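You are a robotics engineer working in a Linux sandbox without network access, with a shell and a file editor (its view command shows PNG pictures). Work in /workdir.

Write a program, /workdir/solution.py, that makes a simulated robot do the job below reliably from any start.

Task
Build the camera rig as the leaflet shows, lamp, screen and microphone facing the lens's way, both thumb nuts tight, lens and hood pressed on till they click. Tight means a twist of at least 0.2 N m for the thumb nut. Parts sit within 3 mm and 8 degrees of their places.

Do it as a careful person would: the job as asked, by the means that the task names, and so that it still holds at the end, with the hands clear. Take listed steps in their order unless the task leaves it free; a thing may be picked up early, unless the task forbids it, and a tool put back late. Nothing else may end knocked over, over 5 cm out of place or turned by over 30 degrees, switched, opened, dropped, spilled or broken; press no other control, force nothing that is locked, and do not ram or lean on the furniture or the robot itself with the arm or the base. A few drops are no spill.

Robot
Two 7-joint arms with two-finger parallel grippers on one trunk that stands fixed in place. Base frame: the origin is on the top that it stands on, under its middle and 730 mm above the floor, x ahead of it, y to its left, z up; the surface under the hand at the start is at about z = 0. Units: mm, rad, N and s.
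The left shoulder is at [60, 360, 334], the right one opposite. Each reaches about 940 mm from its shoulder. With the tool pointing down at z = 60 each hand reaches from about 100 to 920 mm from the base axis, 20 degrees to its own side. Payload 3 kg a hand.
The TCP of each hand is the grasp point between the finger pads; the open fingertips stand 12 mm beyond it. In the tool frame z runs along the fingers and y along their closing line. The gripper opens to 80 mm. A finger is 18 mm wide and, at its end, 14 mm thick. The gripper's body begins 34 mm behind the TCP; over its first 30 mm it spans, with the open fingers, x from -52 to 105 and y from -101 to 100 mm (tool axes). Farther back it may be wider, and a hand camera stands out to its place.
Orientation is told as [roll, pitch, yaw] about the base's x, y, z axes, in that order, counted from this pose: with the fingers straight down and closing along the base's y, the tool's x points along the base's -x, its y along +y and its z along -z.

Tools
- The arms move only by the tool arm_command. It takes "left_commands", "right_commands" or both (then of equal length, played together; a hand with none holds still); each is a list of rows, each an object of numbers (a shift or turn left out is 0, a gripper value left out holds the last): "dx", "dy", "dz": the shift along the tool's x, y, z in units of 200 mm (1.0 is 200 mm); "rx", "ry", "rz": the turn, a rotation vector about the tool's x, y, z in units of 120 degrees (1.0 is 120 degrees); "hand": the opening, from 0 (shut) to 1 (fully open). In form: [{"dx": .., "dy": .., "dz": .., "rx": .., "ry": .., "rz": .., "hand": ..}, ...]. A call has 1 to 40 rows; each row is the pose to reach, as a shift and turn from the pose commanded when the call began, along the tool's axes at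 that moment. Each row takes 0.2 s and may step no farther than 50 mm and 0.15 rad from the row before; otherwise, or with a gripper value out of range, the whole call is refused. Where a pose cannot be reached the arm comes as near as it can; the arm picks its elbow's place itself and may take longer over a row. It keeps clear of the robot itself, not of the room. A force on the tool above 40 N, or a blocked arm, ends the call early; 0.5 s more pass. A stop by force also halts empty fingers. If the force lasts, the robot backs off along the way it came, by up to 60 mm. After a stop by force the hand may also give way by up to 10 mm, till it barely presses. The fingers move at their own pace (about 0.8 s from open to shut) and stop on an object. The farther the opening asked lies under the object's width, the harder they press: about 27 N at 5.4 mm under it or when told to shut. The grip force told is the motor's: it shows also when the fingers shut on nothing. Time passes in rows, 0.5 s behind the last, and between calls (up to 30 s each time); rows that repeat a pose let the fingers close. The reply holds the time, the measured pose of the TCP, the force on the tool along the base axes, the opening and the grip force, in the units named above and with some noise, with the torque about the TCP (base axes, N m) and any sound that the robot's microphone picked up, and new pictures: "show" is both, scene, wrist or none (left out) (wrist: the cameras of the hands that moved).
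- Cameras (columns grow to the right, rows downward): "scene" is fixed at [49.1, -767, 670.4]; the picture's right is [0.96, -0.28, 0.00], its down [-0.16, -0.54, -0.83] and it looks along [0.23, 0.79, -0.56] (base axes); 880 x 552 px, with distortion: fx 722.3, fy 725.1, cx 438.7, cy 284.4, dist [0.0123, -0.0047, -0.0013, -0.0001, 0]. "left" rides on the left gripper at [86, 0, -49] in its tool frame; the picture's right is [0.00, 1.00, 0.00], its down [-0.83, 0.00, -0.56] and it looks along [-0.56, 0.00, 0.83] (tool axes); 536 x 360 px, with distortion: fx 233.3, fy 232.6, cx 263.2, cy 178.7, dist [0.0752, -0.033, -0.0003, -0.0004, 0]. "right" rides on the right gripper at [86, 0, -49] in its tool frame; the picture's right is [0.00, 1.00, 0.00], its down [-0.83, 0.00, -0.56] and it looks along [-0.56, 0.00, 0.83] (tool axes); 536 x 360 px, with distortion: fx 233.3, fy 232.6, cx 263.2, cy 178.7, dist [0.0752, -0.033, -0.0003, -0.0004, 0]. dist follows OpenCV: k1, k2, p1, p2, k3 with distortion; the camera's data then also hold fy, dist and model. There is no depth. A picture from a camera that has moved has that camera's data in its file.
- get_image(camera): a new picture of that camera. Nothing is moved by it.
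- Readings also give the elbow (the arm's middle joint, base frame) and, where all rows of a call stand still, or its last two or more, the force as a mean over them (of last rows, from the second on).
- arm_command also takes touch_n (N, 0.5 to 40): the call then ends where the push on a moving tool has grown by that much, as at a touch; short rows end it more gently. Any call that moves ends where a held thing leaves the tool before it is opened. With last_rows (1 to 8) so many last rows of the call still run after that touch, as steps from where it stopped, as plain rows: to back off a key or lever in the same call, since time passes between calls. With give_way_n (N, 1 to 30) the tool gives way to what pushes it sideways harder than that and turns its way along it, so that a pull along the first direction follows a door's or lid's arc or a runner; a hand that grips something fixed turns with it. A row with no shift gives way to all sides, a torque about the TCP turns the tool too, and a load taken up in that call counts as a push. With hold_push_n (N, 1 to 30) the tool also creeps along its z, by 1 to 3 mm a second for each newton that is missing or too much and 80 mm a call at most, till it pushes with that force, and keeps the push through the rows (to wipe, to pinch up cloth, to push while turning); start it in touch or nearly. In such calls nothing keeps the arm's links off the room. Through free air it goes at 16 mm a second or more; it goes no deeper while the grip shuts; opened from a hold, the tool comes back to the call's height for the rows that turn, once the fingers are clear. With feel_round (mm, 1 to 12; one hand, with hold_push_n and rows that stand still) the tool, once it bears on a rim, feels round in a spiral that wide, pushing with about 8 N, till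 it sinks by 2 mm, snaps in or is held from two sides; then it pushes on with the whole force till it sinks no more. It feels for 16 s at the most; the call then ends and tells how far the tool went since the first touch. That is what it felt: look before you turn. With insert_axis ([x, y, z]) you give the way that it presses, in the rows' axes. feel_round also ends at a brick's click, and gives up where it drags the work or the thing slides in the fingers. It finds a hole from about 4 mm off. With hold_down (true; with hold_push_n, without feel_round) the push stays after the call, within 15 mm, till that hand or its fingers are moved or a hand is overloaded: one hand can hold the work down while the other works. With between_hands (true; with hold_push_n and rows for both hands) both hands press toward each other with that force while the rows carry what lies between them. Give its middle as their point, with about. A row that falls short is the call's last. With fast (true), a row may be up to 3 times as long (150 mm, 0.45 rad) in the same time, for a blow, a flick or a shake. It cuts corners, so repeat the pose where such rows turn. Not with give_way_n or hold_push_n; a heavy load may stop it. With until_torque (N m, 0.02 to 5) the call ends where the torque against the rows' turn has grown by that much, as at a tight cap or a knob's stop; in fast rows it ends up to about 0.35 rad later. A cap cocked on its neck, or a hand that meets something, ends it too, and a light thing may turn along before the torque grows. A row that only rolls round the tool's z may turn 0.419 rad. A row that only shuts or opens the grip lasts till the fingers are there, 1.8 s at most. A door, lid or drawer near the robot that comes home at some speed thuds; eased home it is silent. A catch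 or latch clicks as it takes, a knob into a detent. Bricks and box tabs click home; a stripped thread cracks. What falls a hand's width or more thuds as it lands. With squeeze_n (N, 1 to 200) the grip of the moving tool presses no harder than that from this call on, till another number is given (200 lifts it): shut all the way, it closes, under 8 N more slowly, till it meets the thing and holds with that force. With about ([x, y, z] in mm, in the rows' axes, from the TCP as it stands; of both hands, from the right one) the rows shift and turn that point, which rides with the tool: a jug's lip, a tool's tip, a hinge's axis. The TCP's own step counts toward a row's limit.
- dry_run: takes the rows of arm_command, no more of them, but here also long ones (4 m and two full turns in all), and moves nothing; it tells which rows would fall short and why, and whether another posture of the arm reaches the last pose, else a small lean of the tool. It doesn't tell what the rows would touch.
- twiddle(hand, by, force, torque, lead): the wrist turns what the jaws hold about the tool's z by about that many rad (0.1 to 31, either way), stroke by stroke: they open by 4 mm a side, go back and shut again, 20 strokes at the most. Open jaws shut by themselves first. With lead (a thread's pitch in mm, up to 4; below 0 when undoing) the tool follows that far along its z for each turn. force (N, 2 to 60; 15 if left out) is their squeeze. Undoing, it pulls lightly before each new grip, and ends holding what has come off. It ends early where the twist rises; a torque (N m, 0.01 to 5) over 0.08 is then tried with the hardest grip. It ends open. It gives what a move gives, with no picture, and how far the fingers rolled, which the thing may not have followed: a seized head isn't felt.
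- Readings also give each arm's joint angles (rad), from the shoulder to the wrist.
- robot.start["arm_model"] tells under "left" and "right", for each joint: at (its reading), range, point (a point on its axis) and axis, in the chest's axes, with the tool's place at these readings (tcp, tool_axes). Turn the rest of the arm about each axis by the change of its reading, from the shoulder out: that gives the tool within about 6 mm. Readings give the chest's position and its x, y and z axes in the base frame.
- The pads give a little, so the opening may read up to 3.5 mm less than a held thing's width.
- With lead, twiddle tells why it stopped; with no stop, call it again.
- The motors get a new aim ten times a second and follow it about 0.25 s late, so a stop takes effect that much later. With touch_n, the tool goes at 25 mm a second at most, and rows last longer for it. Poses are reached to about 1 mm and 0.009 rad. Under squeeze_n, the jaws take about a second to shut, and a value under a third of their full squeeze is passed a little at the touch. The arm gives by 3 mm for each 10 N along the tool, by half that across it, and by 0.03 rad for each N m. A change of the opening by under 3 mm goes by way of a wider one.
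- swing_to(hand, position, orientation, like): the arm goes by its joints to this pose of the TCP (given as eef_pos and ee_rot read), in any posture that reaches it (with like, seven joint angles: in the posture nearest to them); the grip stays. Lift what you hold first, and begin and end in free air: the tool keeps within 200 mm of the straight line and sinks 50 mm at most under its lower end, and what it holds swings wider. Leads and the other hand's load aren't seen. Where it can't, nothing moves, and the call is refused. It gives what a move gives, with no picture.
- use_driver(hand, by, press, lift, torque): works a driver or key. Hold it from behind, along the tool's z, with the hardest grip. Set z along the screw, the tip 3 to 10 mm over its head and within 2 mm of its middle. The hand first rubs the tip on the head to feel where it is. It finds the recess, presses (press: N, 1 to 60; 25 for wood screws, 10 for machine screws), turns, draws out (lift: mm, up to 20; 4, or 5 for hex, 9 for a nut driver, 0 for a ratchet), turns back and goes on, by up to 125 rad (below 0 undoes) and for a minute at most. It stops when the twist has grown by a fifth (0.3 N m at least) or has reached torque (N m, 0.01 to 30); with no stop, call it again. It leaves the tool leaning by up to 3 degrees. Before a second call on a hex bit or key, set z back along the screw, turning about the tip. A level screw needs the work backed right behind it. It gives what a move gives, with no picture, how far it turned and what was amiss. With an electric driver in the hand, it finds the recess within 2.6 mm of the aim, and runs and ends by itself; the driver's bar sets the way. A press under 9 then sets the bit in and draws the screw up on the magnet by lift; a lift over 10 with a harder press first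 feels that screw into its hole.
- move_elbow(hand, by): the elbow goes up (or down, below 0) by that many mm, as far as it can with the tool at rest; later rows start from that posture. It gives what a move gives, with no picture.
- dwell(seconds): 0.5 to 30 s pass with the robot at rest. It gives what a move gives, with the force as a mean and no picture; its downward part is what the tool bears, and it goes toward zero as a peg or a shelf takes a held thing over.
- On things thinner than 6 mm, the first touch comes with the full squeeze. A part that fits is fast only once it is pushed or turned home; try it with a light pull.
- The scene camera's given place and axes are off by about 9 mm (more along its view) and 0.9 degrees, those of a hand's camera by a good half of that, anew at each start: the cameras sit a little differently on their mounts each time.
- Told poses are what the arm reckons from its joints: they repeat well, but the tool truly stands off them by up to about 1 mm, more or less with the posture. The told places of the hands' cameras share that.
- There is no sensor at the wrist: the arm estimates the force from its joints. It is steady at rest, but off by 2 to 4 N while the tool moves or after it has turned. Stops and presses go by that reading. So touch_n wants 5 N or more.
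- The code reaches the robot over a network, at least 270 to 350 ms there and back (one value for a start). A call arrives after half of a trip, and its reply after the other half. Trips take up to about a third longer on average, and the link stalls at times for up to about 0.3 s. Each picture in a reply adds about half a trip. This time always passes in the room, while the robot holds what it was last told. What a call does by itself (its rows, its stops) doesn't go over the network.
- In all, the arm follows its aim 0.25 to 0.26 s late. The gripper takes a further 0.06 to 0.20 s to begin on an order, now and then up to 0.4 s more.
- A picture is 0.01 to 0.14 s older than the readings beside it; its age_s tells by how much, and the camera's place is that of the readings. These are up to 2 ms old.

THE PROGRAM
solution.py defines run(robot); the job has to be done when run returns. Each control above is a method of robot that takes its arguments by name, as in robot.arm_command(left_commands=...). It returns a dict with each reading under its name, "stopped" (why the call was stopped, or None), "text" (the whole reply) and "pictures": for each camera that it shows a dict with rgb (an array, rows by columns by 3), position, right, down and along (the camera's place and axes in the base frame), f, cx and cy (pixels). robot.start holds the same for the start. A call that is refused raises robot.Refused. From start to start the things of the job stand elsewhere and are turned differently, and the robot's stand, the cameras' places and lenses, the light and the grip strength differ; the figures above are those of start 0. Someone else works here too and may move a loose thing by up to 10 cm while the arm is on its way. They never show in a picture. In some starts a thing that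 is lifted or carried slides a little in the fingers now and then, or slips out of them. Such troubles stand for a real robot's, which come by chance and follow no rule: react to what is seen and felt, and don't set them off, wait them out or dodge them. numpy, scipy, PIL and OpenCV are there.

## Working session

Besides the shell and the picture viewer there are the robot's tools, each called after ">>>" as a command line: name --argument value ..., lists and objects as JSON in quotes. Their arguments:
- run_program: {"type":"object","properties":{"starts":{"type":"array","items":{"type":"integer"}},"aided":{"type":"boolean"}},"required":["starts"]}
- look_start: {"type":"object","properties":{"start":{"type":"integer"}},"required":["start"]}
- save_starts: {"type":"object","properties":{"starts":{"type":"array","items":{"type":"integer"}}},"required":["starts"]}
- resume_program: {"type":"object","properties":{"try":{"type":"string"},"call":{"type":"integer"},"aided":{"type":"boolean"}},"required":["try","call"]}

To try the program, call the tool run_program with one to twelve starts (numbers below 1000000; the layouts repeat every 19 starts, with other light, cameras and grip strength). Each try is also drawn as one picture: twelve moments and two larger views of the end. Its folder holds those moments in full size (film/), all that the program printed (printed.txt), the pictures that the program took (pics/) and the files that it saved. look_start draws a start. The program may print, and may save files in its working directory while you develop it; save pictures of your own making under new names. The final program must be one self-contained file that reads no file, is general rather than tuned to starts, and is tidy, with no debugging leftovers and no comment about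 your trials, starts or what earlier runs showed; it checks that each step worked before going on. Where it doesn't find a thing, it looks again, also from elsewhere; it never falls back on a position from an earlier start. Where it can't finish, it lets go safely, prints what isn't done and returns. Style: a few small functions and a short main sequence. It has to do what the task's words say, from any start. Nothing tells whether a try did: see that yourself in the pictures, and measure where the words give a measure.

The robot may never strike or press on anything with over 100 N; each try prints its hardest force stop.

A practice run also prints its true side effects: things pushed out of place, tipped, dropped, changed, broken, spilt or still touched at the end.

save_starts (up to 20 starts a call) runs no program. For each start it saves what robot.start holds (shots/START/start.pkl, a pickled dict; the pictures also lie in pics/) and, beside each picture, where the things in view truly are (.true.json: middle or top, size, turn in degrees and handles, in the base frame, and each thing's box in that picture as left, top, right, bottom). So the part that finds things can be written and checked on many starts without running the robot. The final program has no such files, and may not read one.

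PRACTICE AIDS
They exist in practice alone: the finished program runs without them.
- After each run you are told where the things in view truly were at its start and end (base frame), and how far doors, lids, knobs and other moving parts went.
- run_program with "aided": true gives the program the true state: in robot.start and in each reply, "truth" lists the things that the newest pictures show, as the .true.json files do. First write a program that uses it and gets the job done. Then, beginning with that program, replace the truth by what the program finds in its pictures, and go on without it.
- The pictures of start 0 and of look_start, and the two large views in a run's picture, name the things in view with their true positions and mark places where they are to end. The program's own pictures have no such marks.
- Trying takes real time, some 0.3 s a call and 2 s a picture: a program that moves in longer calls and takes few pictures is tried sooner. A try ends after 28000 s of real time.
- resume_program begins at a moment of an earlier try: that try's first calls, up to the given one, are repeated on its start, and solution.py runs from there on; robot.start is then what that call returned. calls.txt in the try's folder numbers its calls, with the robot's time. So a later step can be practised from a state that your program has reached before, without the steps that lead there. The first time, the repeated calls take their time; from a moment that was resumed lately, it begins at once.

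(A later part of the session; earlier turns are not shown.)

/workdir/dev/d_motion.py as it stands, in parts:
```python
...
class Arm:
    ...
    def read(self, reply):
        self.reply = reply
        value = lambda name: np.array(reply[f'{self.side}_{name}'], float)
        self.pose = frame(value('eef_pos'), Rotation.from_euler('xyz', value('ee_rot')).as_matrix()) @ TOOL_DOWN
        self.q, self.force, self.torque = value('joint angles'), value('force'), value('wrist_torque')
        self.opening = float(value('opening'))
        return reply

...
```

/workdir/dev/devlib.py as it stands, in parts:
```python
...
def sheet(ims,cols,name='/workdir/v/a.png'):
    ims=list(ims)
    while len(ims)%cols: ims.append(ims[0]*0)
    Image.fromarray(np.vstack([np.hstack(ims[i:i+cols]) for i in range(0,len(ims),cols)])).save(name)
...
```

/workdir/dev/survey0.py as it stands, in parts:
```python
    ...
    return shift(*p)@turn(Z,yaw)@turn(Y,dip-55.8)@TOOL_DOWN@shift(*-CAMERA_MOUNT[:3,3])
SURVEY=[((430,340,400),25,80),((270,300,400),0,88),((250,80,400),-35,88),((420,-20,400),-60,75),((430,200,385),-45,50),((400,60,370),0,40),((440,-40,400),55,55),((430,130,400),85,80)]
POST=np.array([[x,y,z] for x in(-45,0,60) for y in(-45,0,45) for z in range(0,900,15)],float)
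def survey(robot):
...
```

```bash
cd /workdir/dev; python3 - <<'EOF'
from devlib import *
f=sorted(glob.glob('/workdir/runs/*_start15/survey.pkl'))[-1]
D=pickle.load(open(f,'rb'))
sheet([cv2.resize(d['pic']['rgb'][::-1,::-1],(402,270),interpolation=cv2.INTER_AREA) for d in D],4)
EOF
```

```text
(no output)
```

View /workdir/v/a.png

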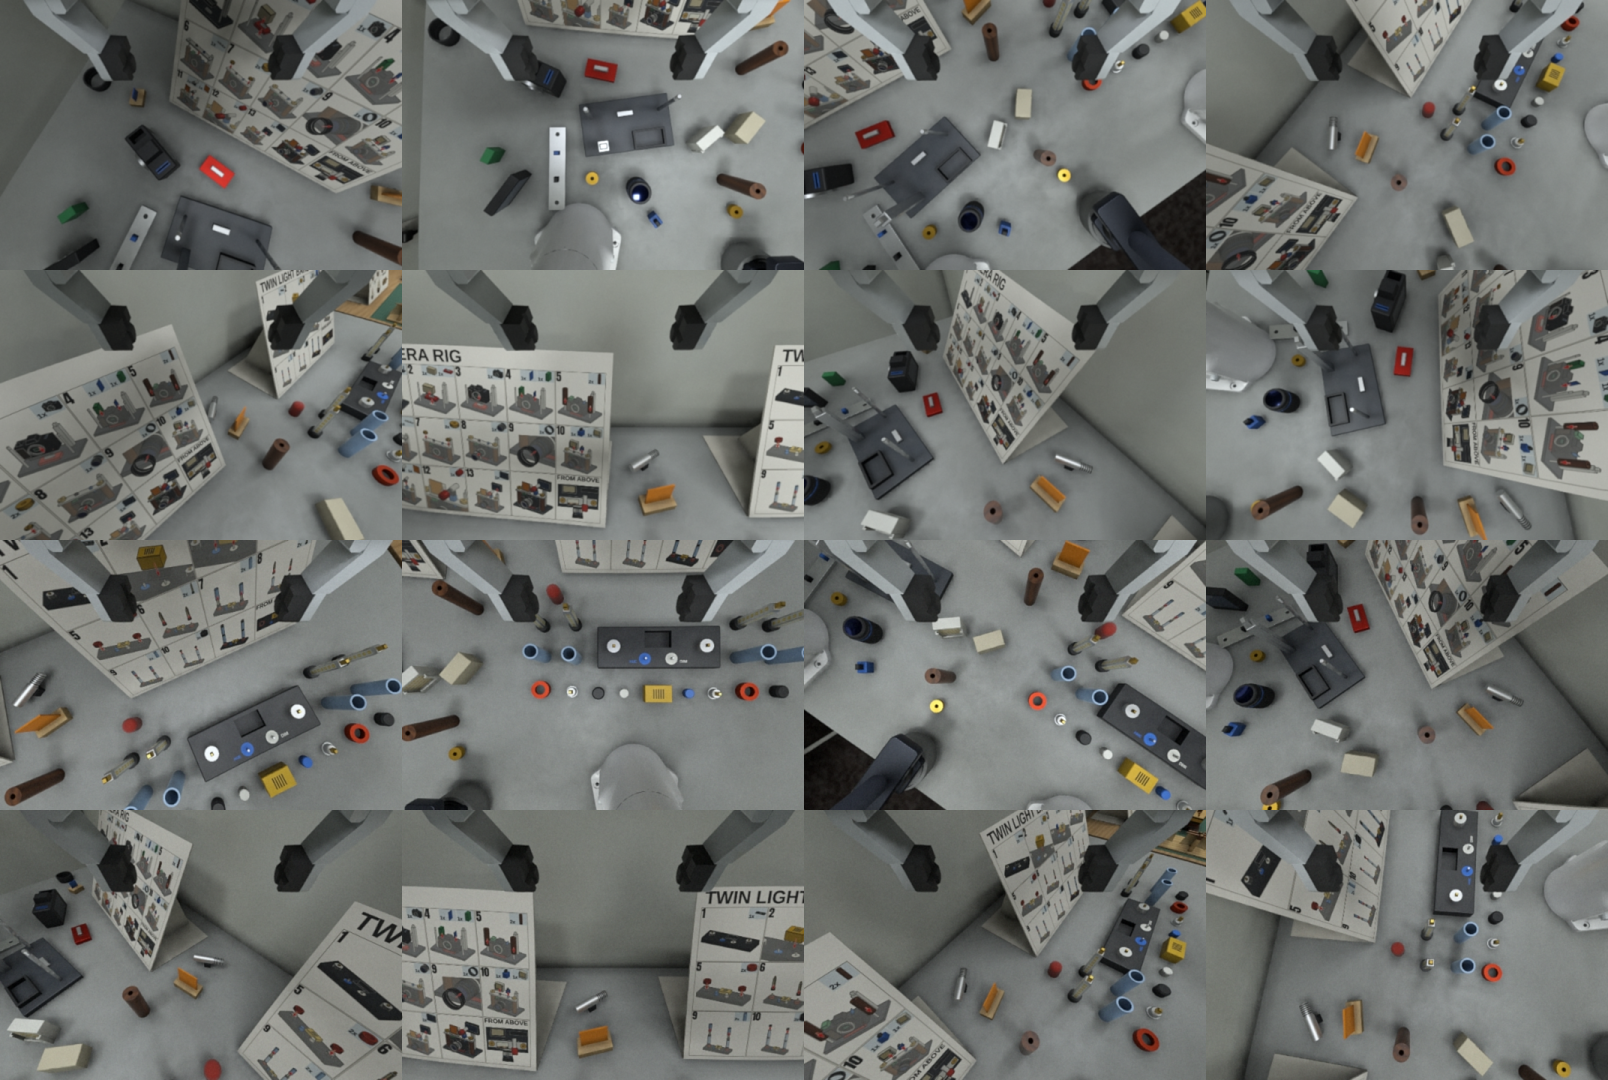

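```bash
cd /workdir; python3 - <<'EOF'
s=open('dev/survey0.py').read()
s=s.replace("SURVEY=[((430,340,400),25,80),","SURVEY=[((450,340,400),35,62),((410,380,400),0,85),")
open('dev/survey0.py','w').write(s)
EOF
```

```text
(no output)
```

>>> run_program --starts '[0,1,2,3,4,5,6,7,8,9]'

```text
start 0: the program ran to its end; ended at 60 s after 41 calls; force stops 0; side effects: none; picture: runs/008_start0/film.png
truly, at the start (base frame, mm): rig baseplate middle [448.0, 56.0, 69.0], turned 86.0 degrees; video camera middle [472.0, 238.0, 39.0], turned -103.0 degrees; camera battery middle [527.0, 439.0, 21.0], turned -23.0 degrees; memory card middle [523.0, 380.0, 21.0], turned -58.0 degrees; side grip middle [311.0, -106.0, 45.0], turned -49.0 degrees; side grip middle [402.0, -82.0, 45.0], turned 153.0 degrees; bridge bar middle [193.0, 39.0, 10.0], turned 59.0 degrees; video lamp middle [334.0, 52.0, 26.0], turned 96.0 degrees; amber filter middle [535.0, -247.0, 34.0], turned -119.0 degrees; shock mount middle [287.0, 26.0, 17.0], turned -148.0 degrees; microphone middle [334.0, -289.0, 18.0], turned 35.0 degrees; windscreen middle [168.0, -227.0, 20.0], turned -26.0 degrees; monitor middle [333.0, 233.0, 31.0], turned -75.0 degrees; power bank middle [144.0, -99.0, 20.0], turned 162.0 degrees; thumb nut middle [532.0, -321.0, 7.0], turned -154.0 degrees; thumb nut middle [399.0, -242.0, 7.0], turned -179.0 degrees
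truly, at the end (base frame, mm): rig baseplate middle [448.0, 56.0, 69.0], turned 86.0 degrees; release plate middle [157.0, 181.0, 11.0], turned 171.0 degrees; video camera middle [472.0, 238.0, 39.0], turned -103.0 degrees; camera battery middle [527.0, 439.0, 21.0], turned -23.0 degrees; memory card middle [523.0, 380.0, 21.0], turned -58.0 degrees; side grip middle [311.0, -106.0, 45.0], turned -49.0 degrees; side grip middle [402.0, -82.0, 45.0], turned 153.0 degrees; bridge bar middle [193.0, 39.0, 10.0], turned 59.0 degrees; video lamp middle [334.0, 52.0, 26.0], turned 96.0 degrees; amber filter middle [535.0, -247.0, 34.0], turned -119.0 degrees; shock mount middle [287.0, 26.0, 17.0], turned -148.0 degrees; microphone middle [334.0, -289.0, 18.0], turned 35.0 degrees; windscreen middle [168.0, -227.0, 20.0], turned -26.0 degrees; monitor middle [333.0, 233.0, 31.0], turned -75.0 degrees; power bank middle [144.0, -99.0, 20.0], turned 162.0 degrees; thumb nut middle [532.0, -321.0, 7.0], turned -154.0 degrees
64.08403062820435

start 1: the program ran to its end; ended at 60 s after 41 calls; force stops 0; side effects: none; picture: runs/008_start1/film.png
truly, at the start (base frame, mm): rig baseplate middle [419.0, -71.0, 69.0], turned -88.0 degrees; release plate middle [268.0, 63.0, 11.0], turned -150.0 degrees; video camera middle [462.0, 154.0, 39.0], turned -101.0 degrees; camera battery middle [187.0, 176.0, 21.0], turned 26.0 degrees; memory card middle [395.0, 271.0, 21.0], turned -85.0 degrees; side grip middle [485.0, -217.0, 45.0], turned -58.0 degrees; side grip middle [546.0, -443.0, 45.0], turned 84.0 degrees; bridge bar middle [180.0, -91.0, 10.0], turned 75.0 degrees; video lamp middle [369.0, -266.0, 26.0], turned 4.0 degrees; amber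 filter middle [542.0, -349.0, 34.0], turned -102.0 degrees; shock mount middle [420.0, -206.0, 17.0], turned 23.0 degrees; microphone middle [293.0, -105.0, 18.0], turned 106.0 degrees; windscreen middle [178.0, -258.0, 20.0], turned -176.0 degrees; monitor middle [530.0, 229.0, 31.0], turned -89.0 degrees; power bank middle [367.0, -357.0, 20.0], turned -31.0 degrees; thumb nut middle [295.0, -233.0, 7.0], turned -78.0 degrees
truly, at the end (base frame, mm): rig baseplate middle [419.0, -71.0, 69.0], turned -88.0 degrees; release plate middle [268.0, 63.0, 11.0], turned -150.0 degrees; video camera middle [462.0, 154.0, 39.0], turned -101.0 degrees; camera battery middle [187.0, 176.0, 21.0], turned 26.0 degrees; memory card middle [395.0, 271.0, 21.0], turned -85.0 degrees; side grip middle [485.0, -217.0, 45.0], turned -58.0 degrees; side grip middle [546.0, -443.0, 45.0], turned 84.0 degrees; bridge bar middle [180.0, -91.0, 10.0], turned 75.0 degrees; video lamp middle [369.0, -266.0, 26.0], turned 4.0 degrees; amber filter middle [542.0, -349.0, 34.0], turned -102.0 degrees; shock mount middle [420.0, -206.0, 17.0], turned 23.0 degrees; microphone middle [293.0, -105.0, 18.0], turned 106.0 degrees; windscreen middle [178.0, -258.0, 20.0], turned -176.0 degrees; monitor middle [530.0, 229.0, 31.0], turned -89.0 degrees; power bank middle [367.0, -357.0, 20.0], turned -31.0 degrees; thumb nut middle [295.0, -233.0, 7.0], turned -78.0 degrees
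64.13388085365295

start 2: the program ran to its end; ended at 57 s after 41 calls; force stops 0; side effects: none; picture: runs/008_start2/film.png
truly, at the start (base frame, mm): rig baseplate middle [410.0, -50.0, 69.0], turned -90.0 degrees; release plate middle [294.0, 183.0, 11.0], turned 15.0 degrees; video camera middle [474.0, 136.0, 39.0], turned -101.0 degrees; camera battery middle [502.0, -63.0, 21.0], turned 15.0 degrees; memory card middle [462.0, 273.0, 21.0], turned -89.0 degrees; side grip middle [456.0, -461.0, 45.0], turned -26.0 degrees; side grip middle [306.0, -375.0, 45.0], turned -55.0 degrees; bridge bar middle [245.0, -14.0, 10.0], turned 108.0 degrees; amber filter middle [451.0, -354.0, 34.0], turned -69.0 degrees; shock mount middle [321.0, -266.0, 17.0], turned 137.0 degrees; microphone middle [501.0, -185.0, 18.0], turned 1.0 degrees; windscreen middle [637.0, -412.0, 20.0], turned 151.0 degrees; power bank middle [257.0, -210.0, 20.0], turned 86.0 degrees; thumb nut middle [245.0, -312.0, 7.0], turned -71.0 degrees; thumb nut middle [273.0, -144.0, 7.0], turned -26.0 degrees; camera lens middle [385.0, 218.0, 26.0], turned -72.0 degrees
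truly, at the end (base frame, mm): rig baseplate middle [410.0, -50.0, 69.0], turned -90.0 degrees; release plate middle [294.0, 183.0, 11.0], turned 15.0 degrees; video camera middle [474.0, 136.0, 39.0], turned -101.0 degrees; camera battery middle [502.0, -63.0, 21.0], turned 15.0 degrees; memory card middle [462.0, 273.0, 21.0], turned -89.0 degrees; side grip middle [456.0, -461.0, 45.0], turned -26.0 degrees; side grip middle [306.0, -375.0, 45.0], turned -55.0 degrees; bridge bar middle [245.0, -14.0, 10.0], turned 108.0 degrees; amber filter middle [451.0, -354.0, 34.0], turned -69.0 degrees; shock mount middle [321.0, -266.0, 17.0], turned 137.0 degrees; microphone middle [501.0, -185.0, 18.0], turned 1.0 degrees; windscreen middle [637.0, -412.0, 20.0], turned 151.0 degrees; monitor middle [141.0, 245.0, 31.0], turned 39.0 degrees; power bank middle [257.0, -210.0, 20.0], turned 86.0 degrees; thumb nut middle [245.0, -312.0, 7.0], turned -71.0 degrees; thumb nut middle [273.0, -144.0, 7.0], turned -26.0 degrees
63.78038716316223

start 3: the program ran to its end; ended at 59 s after 41 calls; force stops 0; side effects: none; picture: runs/008_start3/film.png
truly, at the start (base frame, mm): rig baseplate middle [430.0, 13.0, 69.0], turned -86.0 degrees; release plate middle [182.0, 208.0, 11.0], turned 55.0 degrees; video camera middle [483.0, 264.0, 39.0], turned -83.0 degrees; camera battery middle [363.0, 184.0, 21.0], turned -117.0 degrees; memory card middle [384.0, 288.0, 21.0], turned -85.0 degrees; side grip middle [368.0, -151.0, 45.0], turned 164.0 degrees; side grip middle [300.0, -251.0, 45.0], turned -118.0 degrees; bridge bar middle [268.0, 50.0, 10.0], turned -89.0 degrees; video lamp middle [168.0, 107.0, 26.0], turned -112.0 degrees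; amber filter middle [444.0, -148.0, 34.0], turned -78.0 degrees; shock mount middle [327.0, 55.0, 17.0], turned 120.0 degrees; microphone middle [372.0, -234.0, 18.0], turned 42.0 degrees; windscreen middle [530.0, -249.0, 20.0], turned -19.0 degrees; monitor middle [517.0, 441.0, 31.0], turned -177.0 degrees; power bank middle [208.0, -213.0, 20.0], turned -155.0 degrees; thumb nut middle [239.0, -122.0, 7.0], turned -96.0 degrees
truly, at the end (base frame, mm): rig baseplate middle [430.0, 13.0, 69.0], turned -86.0 degrees; release plate middle [182.0, 208.0, 11.0], turned 55.0 degrees; video camera middle [483.0, 264.0, 39.0], turned -83.0 degrees; camera battery middle [363.0, 184.0, 21.0], turned -117.0 degrees; memory card middle [384.0, 288.0, 21.0], turned -85.0 degrees; side grip middle [368.0, -151.0, 45.0], turned 164.0 degrees; side grip middle [300.0, -251.0, 45.0], turned -118.0 degrees; bridge bar middle [268.0, 50.0, 10.0], turned -89.0 degrees; video lamp middle [168.0, 107.0, 26.0], turned -112.0 degrees; amber filter middle [444.0, -148.0, 34.0], turned -78.0 degrees; shock mount middle [327.0, 55.0, 17.0], turned 120.0 degrees; microphone middle [372.0, -234.0, 18.0], turned 42.0 degrees; windscreen middle [530.0, -249.0, 20.0], turned -19.0 degrees; monitor middle [517.0, 441.0, 31.0], turned -177.0 degrees; power bank middle [208.0, -213.0, 20.0], turned -155.0 degrees; thumb nut middle [239.0, -122.0, 7.0], turned -96.0 degrees
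63.94387483596802

start 4: the program ran to its end; ended at 61 s after 41 calls; force stops 0; side effects: none; picture: runs/008_start4/film.png
truly, at the start (base frame, mm): rig baseplate middle [393.0, -33.0, 69.0], turned -92.0 degrees; release plate middle [576.0, 401.0, 11.0], turned -53.0 degrees; video camera middle [436.0, 251.0, 39.0], turned -110.0 degrees; camera battery middle [335.0, 337.0, 21.0], turned 125.0 degrees; memory card middle [551.0, 300.0, 21.0], turned -87.0 degrees; side grip middle [589.0, -259.0, 45.0], turned 47.0 degrees; side grip middle [281.0, -176.0, 45.0], turned -139.0 degrees; bridge bar middle [277.0, 264.0, 10.0], turned -170.0 degrees; video lamp middle [374.0, -252.0, 26.0], turned -150.0 degrees; amber filter middle [464.0, -279.0, 34.0], turned -100.0 degrees; shock mount middle [502.0, -98.0, 17.0], turned 175.0 degrees; microphone middle [194.0, -167.0, 18.0], turned 148.0 degrees; windscreen middle [368.0, -184.0, 20.0], turned -10.0 degrees; monitor middle [256.0, 38.0, 31.0], turned 179.0 degrees; power bank middle [120.0, -194.0, 20.0], turned -80.0 degrees; thumb nut middle [139.0, 22.0, 7.0], turned -91.0 degrees
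truly, at the end (base frame, mm): rig baseplate middle [393.0, -33.0, 69.0], turned -92.0 degrees; release plate middle [576.0, 401.0, 11.0], turned -53.0 degrees; video camera middle [436.0, 251.0, 39.0], turned -110.0 degrees; camera battery middle [335.0, 337.0, 21.0], turned 125.0 degrees; memory card middle [551.0, 300.0, 21.0], turned -87.0 degrees; side grip middle [589.0, -259.0, 45.0], turned 47.0 degrees; side grip middle [281.0, -176.0, 45.0], turned -139.0 degrees; bridge bar middle [277.0, 264.0, 10.0], turned -170.0 degrees; video lamp middle [374.0, -252.0, 26.0], turned -150.0 degrees; amber filter middle [464.0, -279.0, 34.0], turned -100.0 degrees; shock mount middle [502.0, -98.0, 17.0], turned 175.0 degrees; microphone middle [194.0, -167.0, 18.0], turned 148.0 degrees; windscreen middle [368.0, -184.0, 20.0], turned -10.0 degrees; monitor middle [256.0, 38.0, 31.0], turned 179.0 degrees; power bank middle [120.0, -194.0, 20.0], turned -80.0 degrees; thumb nut middle [139.0, 22.0, 7.0], turned -91.0 degrees
65.33122277259827

start 5: the program ran to its end; ended at 62 s after 41 calls; force stops 0; side effects: none; picture: runs/008_start5/film.png
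truly, at the start (base frame, mm): rig baseplate middle [435.0, -4.0, 69.0], turned 89.0 degrees; release plate middle [326.0, 165.0, 11.0], turned -91.0 degrees; video camera middle [424.0, 184.0, 39.0], turned -108.0 degrees; camera battery middle [215.0, 76.0, 21.0], turned 168.0 degrees; memory card middle [440.0, 339.0, 21.0], turned -60.0 degrees; side grip middle [394.0, -341.0, 45.0], turned -122.0 degrees; side grip middle [525.0, -370.0, 45.0], turned -93.0 degrees; bridge bar middle [195.0, -34.0, 10.0], turned 26.0 degrees; video lamp middle [193.0, -246.0, 26.0], turned 137.0 degrees; amber filter middle [481.0, -305.0, 34.0], turned -76.0 degrees; shock mount middle [286.0, -165.0, 17.0], turned -116.0 degrees; microphone middle [368.0, -202.0, 18.0], turned 121.0 degrees; windscreen middle [457.0, -228.0, 20.0], turned 70.0 degrees; monitor middle [243.0, 251.0, 31.0], turned 77.0 degrees; power bank middle [192.0, -139.0, 20.0], turned -173.0 degrees; thumb nut middle [275.0, 65.0, 7.0], turned -57.0 degrees
truly, at the end (base frame, mm): rig baseplate middle [435.0, -4.0, 69.0], turned 89.0 degrees; release plate middle [326.0, 165.0, 11.0], turned -91.0 degrees; video camera middle [424.0, 184.0, 39.0], turned -108.0 degrees; camera battery middle [215.0, 76.0, 21.0], turned 168.0 degrees; memory card middle [440.0, 339.0, 21.0], turned -60.0 degrees; side grip middle [394.0, -341.0, 45.0], turned -122.0 degrees; side grip middle [525.0, -370.0, 45.0], turned -93.0 degrees; bridge bar middle [195.0, -34.0, 10.0], turned 26.0 degrees; video lamp middle [193.0, -246.0, 26.0], turned 137.0 degrees; amber filter middle [481.0, -305.0, 34.0], turned -76.0 degrees; shock mount middle [286.0, -165.0, 17.0], turned -116.0 degrees; microphone middle [368.0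, -202.0, 18.0], turned 121.0 degrees; windscreen middle [457.0, -228.0, 20.0], turned 70.0 degrees; monitor middle [243.0, 251.0, 31.0], turned 77.0 degrees; power bank middle [192.0, -139.0, 20.0], turned -173.0 degrees; thumb nut middle [275.0, 65.0, 7.0], turned -57.0 degrees
65.49487709999084

start 6: the program ran to its end; ended at 60 s after 41 calls; force stops 0; side effects: none; picture: runs/008_start6/film.png
truly, at the start (base frame, mm): rig baseplate middle [410.0, 50.0, 69.0], turned -90.0 degrees; release plate middle [177.0, 8.0, 11.0], turned -72.0 degrees; video camera middle [469.0, 263.0, 39.0], turned -105.0 degrees; camera battery middle [398.0, 385.0, 21.0], turned 42.0 degrees; memory card middle [495.0, 374.0, 21.0], turned -100.0 degrees; side grip middle [423.0, -97.0, 45.0], turned -154.0 degrees; side grip middle [566.0, -238.0, 45.0], turned -39.0 degrees; bridge bar middle [260.0, 50.0, 10.0], turned -90.0 degrees; video lamp middle [304.0, -96.0, 26.0], turned -65.0 degrees; amber filter middle [459.0, -170.0, 34.0], turned -91.0 degrees; shock mount middle [362.0, 214.0, 17.0], turned -14.0 degrees; microphone middle [370.0, -187.0, 18.0], turned 19.0 degrees; windscreen middle [314.0, 61.0, 20.0], turned 6.0 degrees; monitor middle [176.0, 189.0, 31.0], turned 141.0 degrees; power bank middle [226.0, -230.0, 20.0], turned -148.0 degrees; thumb nut middle [209.0, -143.0, 7.0], turned -121.0 degrees
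truly, at the end (base frame, mm): rig baseplate middle [410.0, 50.0, 69.0], turned -90.0 degrees; release plate middle [177.0, 8.0, 11.0], turned -72.0 degrees; video camera middle [469.0, 263.0, 39.0], turned -105.0 degrees; camera battery middle [398.0, 385.0, 21.0], turned 42.0 degrees; memory card middle [495.0, 374.0, 21.0], turned -100.0 degrees; side grip middle [423.0, -97.0, 45.0], turned -154.0 degrees; side grip middle [566.0, -238.0, 45.0], turned -39.0 degrees; bridge bar middle [260.0, 50.0, 10.0], turned -90.0 degrees; video lamp middle [304.0, -96.0, 26.0], turned -65.0 degrees; amber filter middle [459.0, -170.0, 34.0], turned -91.0 degrees; shock mount middle [362.0, 214.0, 17.0], turned -14.0 degrees; microphone middle [370.0, -187.0, 18.0], turned 19.0 degrees; windscreen middle [314.0, 61.0, 20.0], turned 6.0 degrees; monitor middle [176.0, 189.0, 31.0], turned 141.0 degrees; power bank middle [226.0, -230.0, 20.0], turned -148.0 degrees; thumb nut middle [209.0, -143.0, 7.0], turned -121.0 degrees
63.15514039993286

start 7: the program ran to its end; ended at 64 s after 41 calls; force stops 0; side effects: none; picture: runs/008_start7/film.png
truly, at the start (base frame, mm): rig baseplate middle [409.0, -62.0, 69.0], turned -18.0 degrees; release plate middle [191.0, 43.0, 11.0], turned 87.0 degrees; video camera middle [476.0, 151.0, 39.0], turned -106.0 degrees; camera battery middle [573.0, 305.0, 21.0], turned -70.0 degrees; memory card middle [358.0, 310.0, 21.0], turned -116.0 degrees; side grip middle [473.0, -190.0, 45.0], turned -75.0 degrees; side grip middle [325.0, -339.0, 45.0], turned 86.0 degrees; bridge bar middle [260.0, -50.0, 10.0], turned -90.0 degrees; video lamp middle [416.0, -222.0, 26.0], turned 106.0 degrees;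 amber filter middle [477.0, -373.0, 34.0], turned -101.0 degrees; shock mount middle [488.0, -306.0, 17.0], turned 144.0 degrees; microphone middle [329.0, -226.0, 18.0], turned 139.0 degrees; windscreen middle [257.0, -245.0, 20.0], turned 171.0 degrees; monitor middle [188.0, 240.0, 31.0], turned -143.0 degrees; power bank middle [404.0, -363.0, 20.0], turned -63.0 degrees; thumb nut middle [209.0, -343.0, 7.0], turned -57.0 degrees
truly, at the end (base frame, mm): rig baseplate middle [409.0, -62.0, 69.0], turned -18.0 degrees; release plate middle [191.0, 43.0, 11.0], turned 87.0 degrees; video camera middle [476.0, 151.0, 39.0], turned -106.0 degrees; camera battery middle [573.0, 305.0, 21.0], turned -70.0 degrees; memory card middle [358.0, 310.0, 21.0], turned -116.0 degrees; side grip middle [473.0, -190.0, 45.0], turned -75.0 degrees; side grip middle [325.0, -339.0, 45.0], turned 86.0 degrees; bridge bar middle [260.0, -50.0, 10.0], turned -90.0 degrees; video lamp middle [416.0, -222.0, 26.0], turned 106.0 degrees; amber filter middle [477.0, -373.0, 34.0], turned -101.0 degrees; shock mount middle [488.0, -306.0, 17.0], turned 144.0 degrees; microphone middle [329.0, -226.0, 18.0], turned 139.0 degrees; windscreen middle [257.0, -245.0, 20.0], turned 171.0 degrees; monitor middle [188.0, 240.0, 31.0], turned -143.0 degrees; power bank middle [404.0, -363.0, 20.0], turned -63.0 degrees; thumb nut middle [209.0, -343.0, 7.0], turned -57.0 degrees
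67.60047054290771

start 8: the program ran to its end; ended at 59 s after 41 calls; force stops 0; side effects: none; picture: runs/008_start8/film.png
truly, at the start (base frame, mm): rig baseplate middle [381.0, 6.0, 69.0], turned -82.0 degrees; release plate middle [296.0, 178.0, 11.0], turned -43.0 degrees; video camera middle [430.0, 219.0, 39.0], turned -97.0 degrees; camera battery middle [191.0, 133.0, 21.0], turned 18.0 degrees; memory card middle [442.0, 331.0, 21.0], turned -60.0 degrees; side grip middle [347.0, -144.0, 45.0], turned -47.0 degrees; side grip middle [294.0, -265.0, 45.0], turned 70.0 degrees; bridge bar middle [153.0, -100.0, 10.0], turned -20.0 degrees; video lamp middle [200.0, 57.0, 26.0], turned -71.0 degrees; amber filter middle [497.0, -285.0, 34.0], turned -91.0 degrees; shock mount middle [147.0, 33.0, 17.0], turned -80.0 degrees; microphone middle [334.0, -323.0, 18.0], turned -95.0 degrees; windscreen middle [424.0, -251.0, 20.0], turned -52.0 degrees; monitor middle [180.0, 234.0, 31.0], turned -28.0 degrees; power bank middle [563.0, -310.0, 20.0], turned -141.0 degrees; thumb nut middle [192.0, -187.0, 7.0], turned 22.0 degrees
truly, at the end (base frame, mm): rig baseplate middle [381.0, 6.0, 69.0], turned -82.0 degrees; release plate middle [296.0, 178.0, 11.0], turned -43.0 degrees; video camera middle [430.0, 219.0, 39.0], turned -97.0 degrees; camera battery middle [191.0, 133.0, 21.0], turned 18.0 degrees; memory card middle [442.0, 331.0, 21.0], turned -60.0 degrees; side grip middle [347.0, -144.0, 45.0], turned -47.0 degrees; side grip middle [294.0, -265.0, 45.0], turned 70.0 degrees; bridge bar middle [153.0, -100.0, 10.0], turned -20.0 degrees; video lamp middle [200.0, 57.0, 26.0], turned -71.0 degrees; amber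 filter middle [497.0, -285.0, 34.0], turned -91.0 degrees; shock mount middle [147.0, 33.0, 17.0], turned -80.0 degrees; microphone middle [334.0, -323.0, 18.0], turned -95.0 degrees; windscreen middle [424.0, -251.0, 20.0], turned -52.0 degrees; monitor middle [180.0, 234.0, 31.0], turned -28.0 degrees; power bank middle [563.0, -310.0, 20.0], turned -141.0 degrees; thumb nut middle [192.0, -187.0, 7.0], turned 22.0 degrees
62.790019512176514

start 9: the program ran to its end; ended at 62 s after 41 calls; force stops 0; side effects: none; picture: runs/008_start9/film.png
truly, at the start (base frame, mm): rig baseplate middle [399.0, -77.0, 69.0], turned -180.0 degrees; release plate middle [340.0, 294.0, 11.0], turned 120.0 degrees; video camera middle [461.0, 130.0, 39.0], turned -98.0 degrees; camera battery middle [673.0, 190.0, 21.0], turned -89.0 degrees; memory card middle [465.0, 252.0, 21.0], turned -62.0 degrees; side grip middle [387.0, -370.0, 45.0], turned -106.0 degrees; side grip middle [381.0, -279.0, 45.0], turned 115.0 degrees; bridge bar middle [259.0, -60.0, 10.0], turned 89.0 degrees; amber filter middle [579.0, -329.0, 34.0], turned -116.0 degrees; shock mount middle [364.0, 151.0, 17.0], turned -104.0 degrees; microphone middle [201.0, -232.0, 18.0], turned 130.0 degrees; windscreen middle [334.0, -212.0, 20.0], turned 77.0 degrees; monitor middle [154.0, 22.0, 31.0], turned -13.0 degrees; power bank middle [251.0, -395.0, 20.0], turned 12.0 degrees; thumb nut middle [398.0, -203.0, 7.0], turned 36.0 degrees; thumb nut middle [475.0, -193.0, 7.0], turned 108.0 degrees
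truly, at the end (base frame, mm): rig baseplate middle [399.0, -77.0, 69.0], turned -180.0 degrees; release plate middle [340.0, 294.0, 11.0], turned 120.0 degrees; video camera middle [461.0, 130.0, 39.0], turned -98.0 degrees; camera battery middle [673.0, 190.0, 21.0], turned -89.0 degrees; memory card middle [465.0, 252.0, 21.0], turned -62.0 degrees; side grip middle [387.0, -370.0, 45.0], turned -106.0 degrees; side grip middle [381.0, -279.0, 45.0], turned 115.0 degrees; bridge bar middle [259.0, -60.0, 10.0], turned 89.0 degrees; amber filter middle [579.0, -329.0, 34.0], turned -116.0 degrees; shock mount middle [364.0, 151.0, 17.0], turned -104.0 degrees; microphone middle [201.0, -232.0, 18.0], turned 130.0 degrees; windscreen middle [334.0, -212.0, 20.0], turned 77.0 degrees; monitor middle [154.0, 22.0, 31.0], turned -13.0 degrees; power bank middle [251.0, -395.0, 20.0], turned 12.0 degrees; thumb nut middle [398.0, -203.0, 7.0], turned 36.0 degrees; thumb nut middle [475.0, -193.0, 7.0], turned 108.0 degrees
64.7895827293396
```

```bash
cd /workdir; tail -n 3 runs/008*/printed.txt | grep -v '^$' | paste - -
```

```text
==> runs/008_start0/printed.txt <==	64.08403062820435
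==> runs/008_start1/printed.txt <==	64.13388085365295
==> runs/008_start2/printed.txt <==	63.78038716316223
==> runs/008_start3/printed.txt <==	63.94387483596802
==> runs/008_start4/printed.txt <==	65.33122277259827
==> runs/008_start5/printed.txt <==	65.49487709999084
==> runs/008_start6/printed.txt <==	63.15514039993286
==> runs/008_start7/printed.txt <==	67.60047054290771
==> runs/008_start8/printed.txt <==	62.790019512176514
==> runs/008_start9/printed.txt <==	64.7895827293396
```

```bash
cd /workdir; ls; ls dev; wc -l dev/*.py; cat solution.py
```

```text
dev
pics
runs
shots
solution.py
start0
v
__pycache__
a_geometry.py
b_shapes.py
base0.py
c_arm.py
cal9r.npy
crop.py
d_motion.py
devlib.py
e_vision.py
kin0.py
model9.pkl
model9.py
survey0.py
tour.py
vis0.py
   75 dev/a_geometry.py
  125 dev/b_shapes.py
   37 dev/base0.py
   98 dev/c_arm.py
   14 dev/crop.py
  157 dev/d_motion.py
   50 dev/devlib.py
  226 dev/e_vision.py
   31 dev/kin0.py
   55 dev/model9.py
   26 dev/survey0.py
   47 dev/tour.py
   55 dev/vis0.py
  996 total
import sys; sys.path.insert(0,'/workdir/dev')
from survey0 import *
def run(robot):
    t=time.time(); survey(robot); print(time.time()-t)
```

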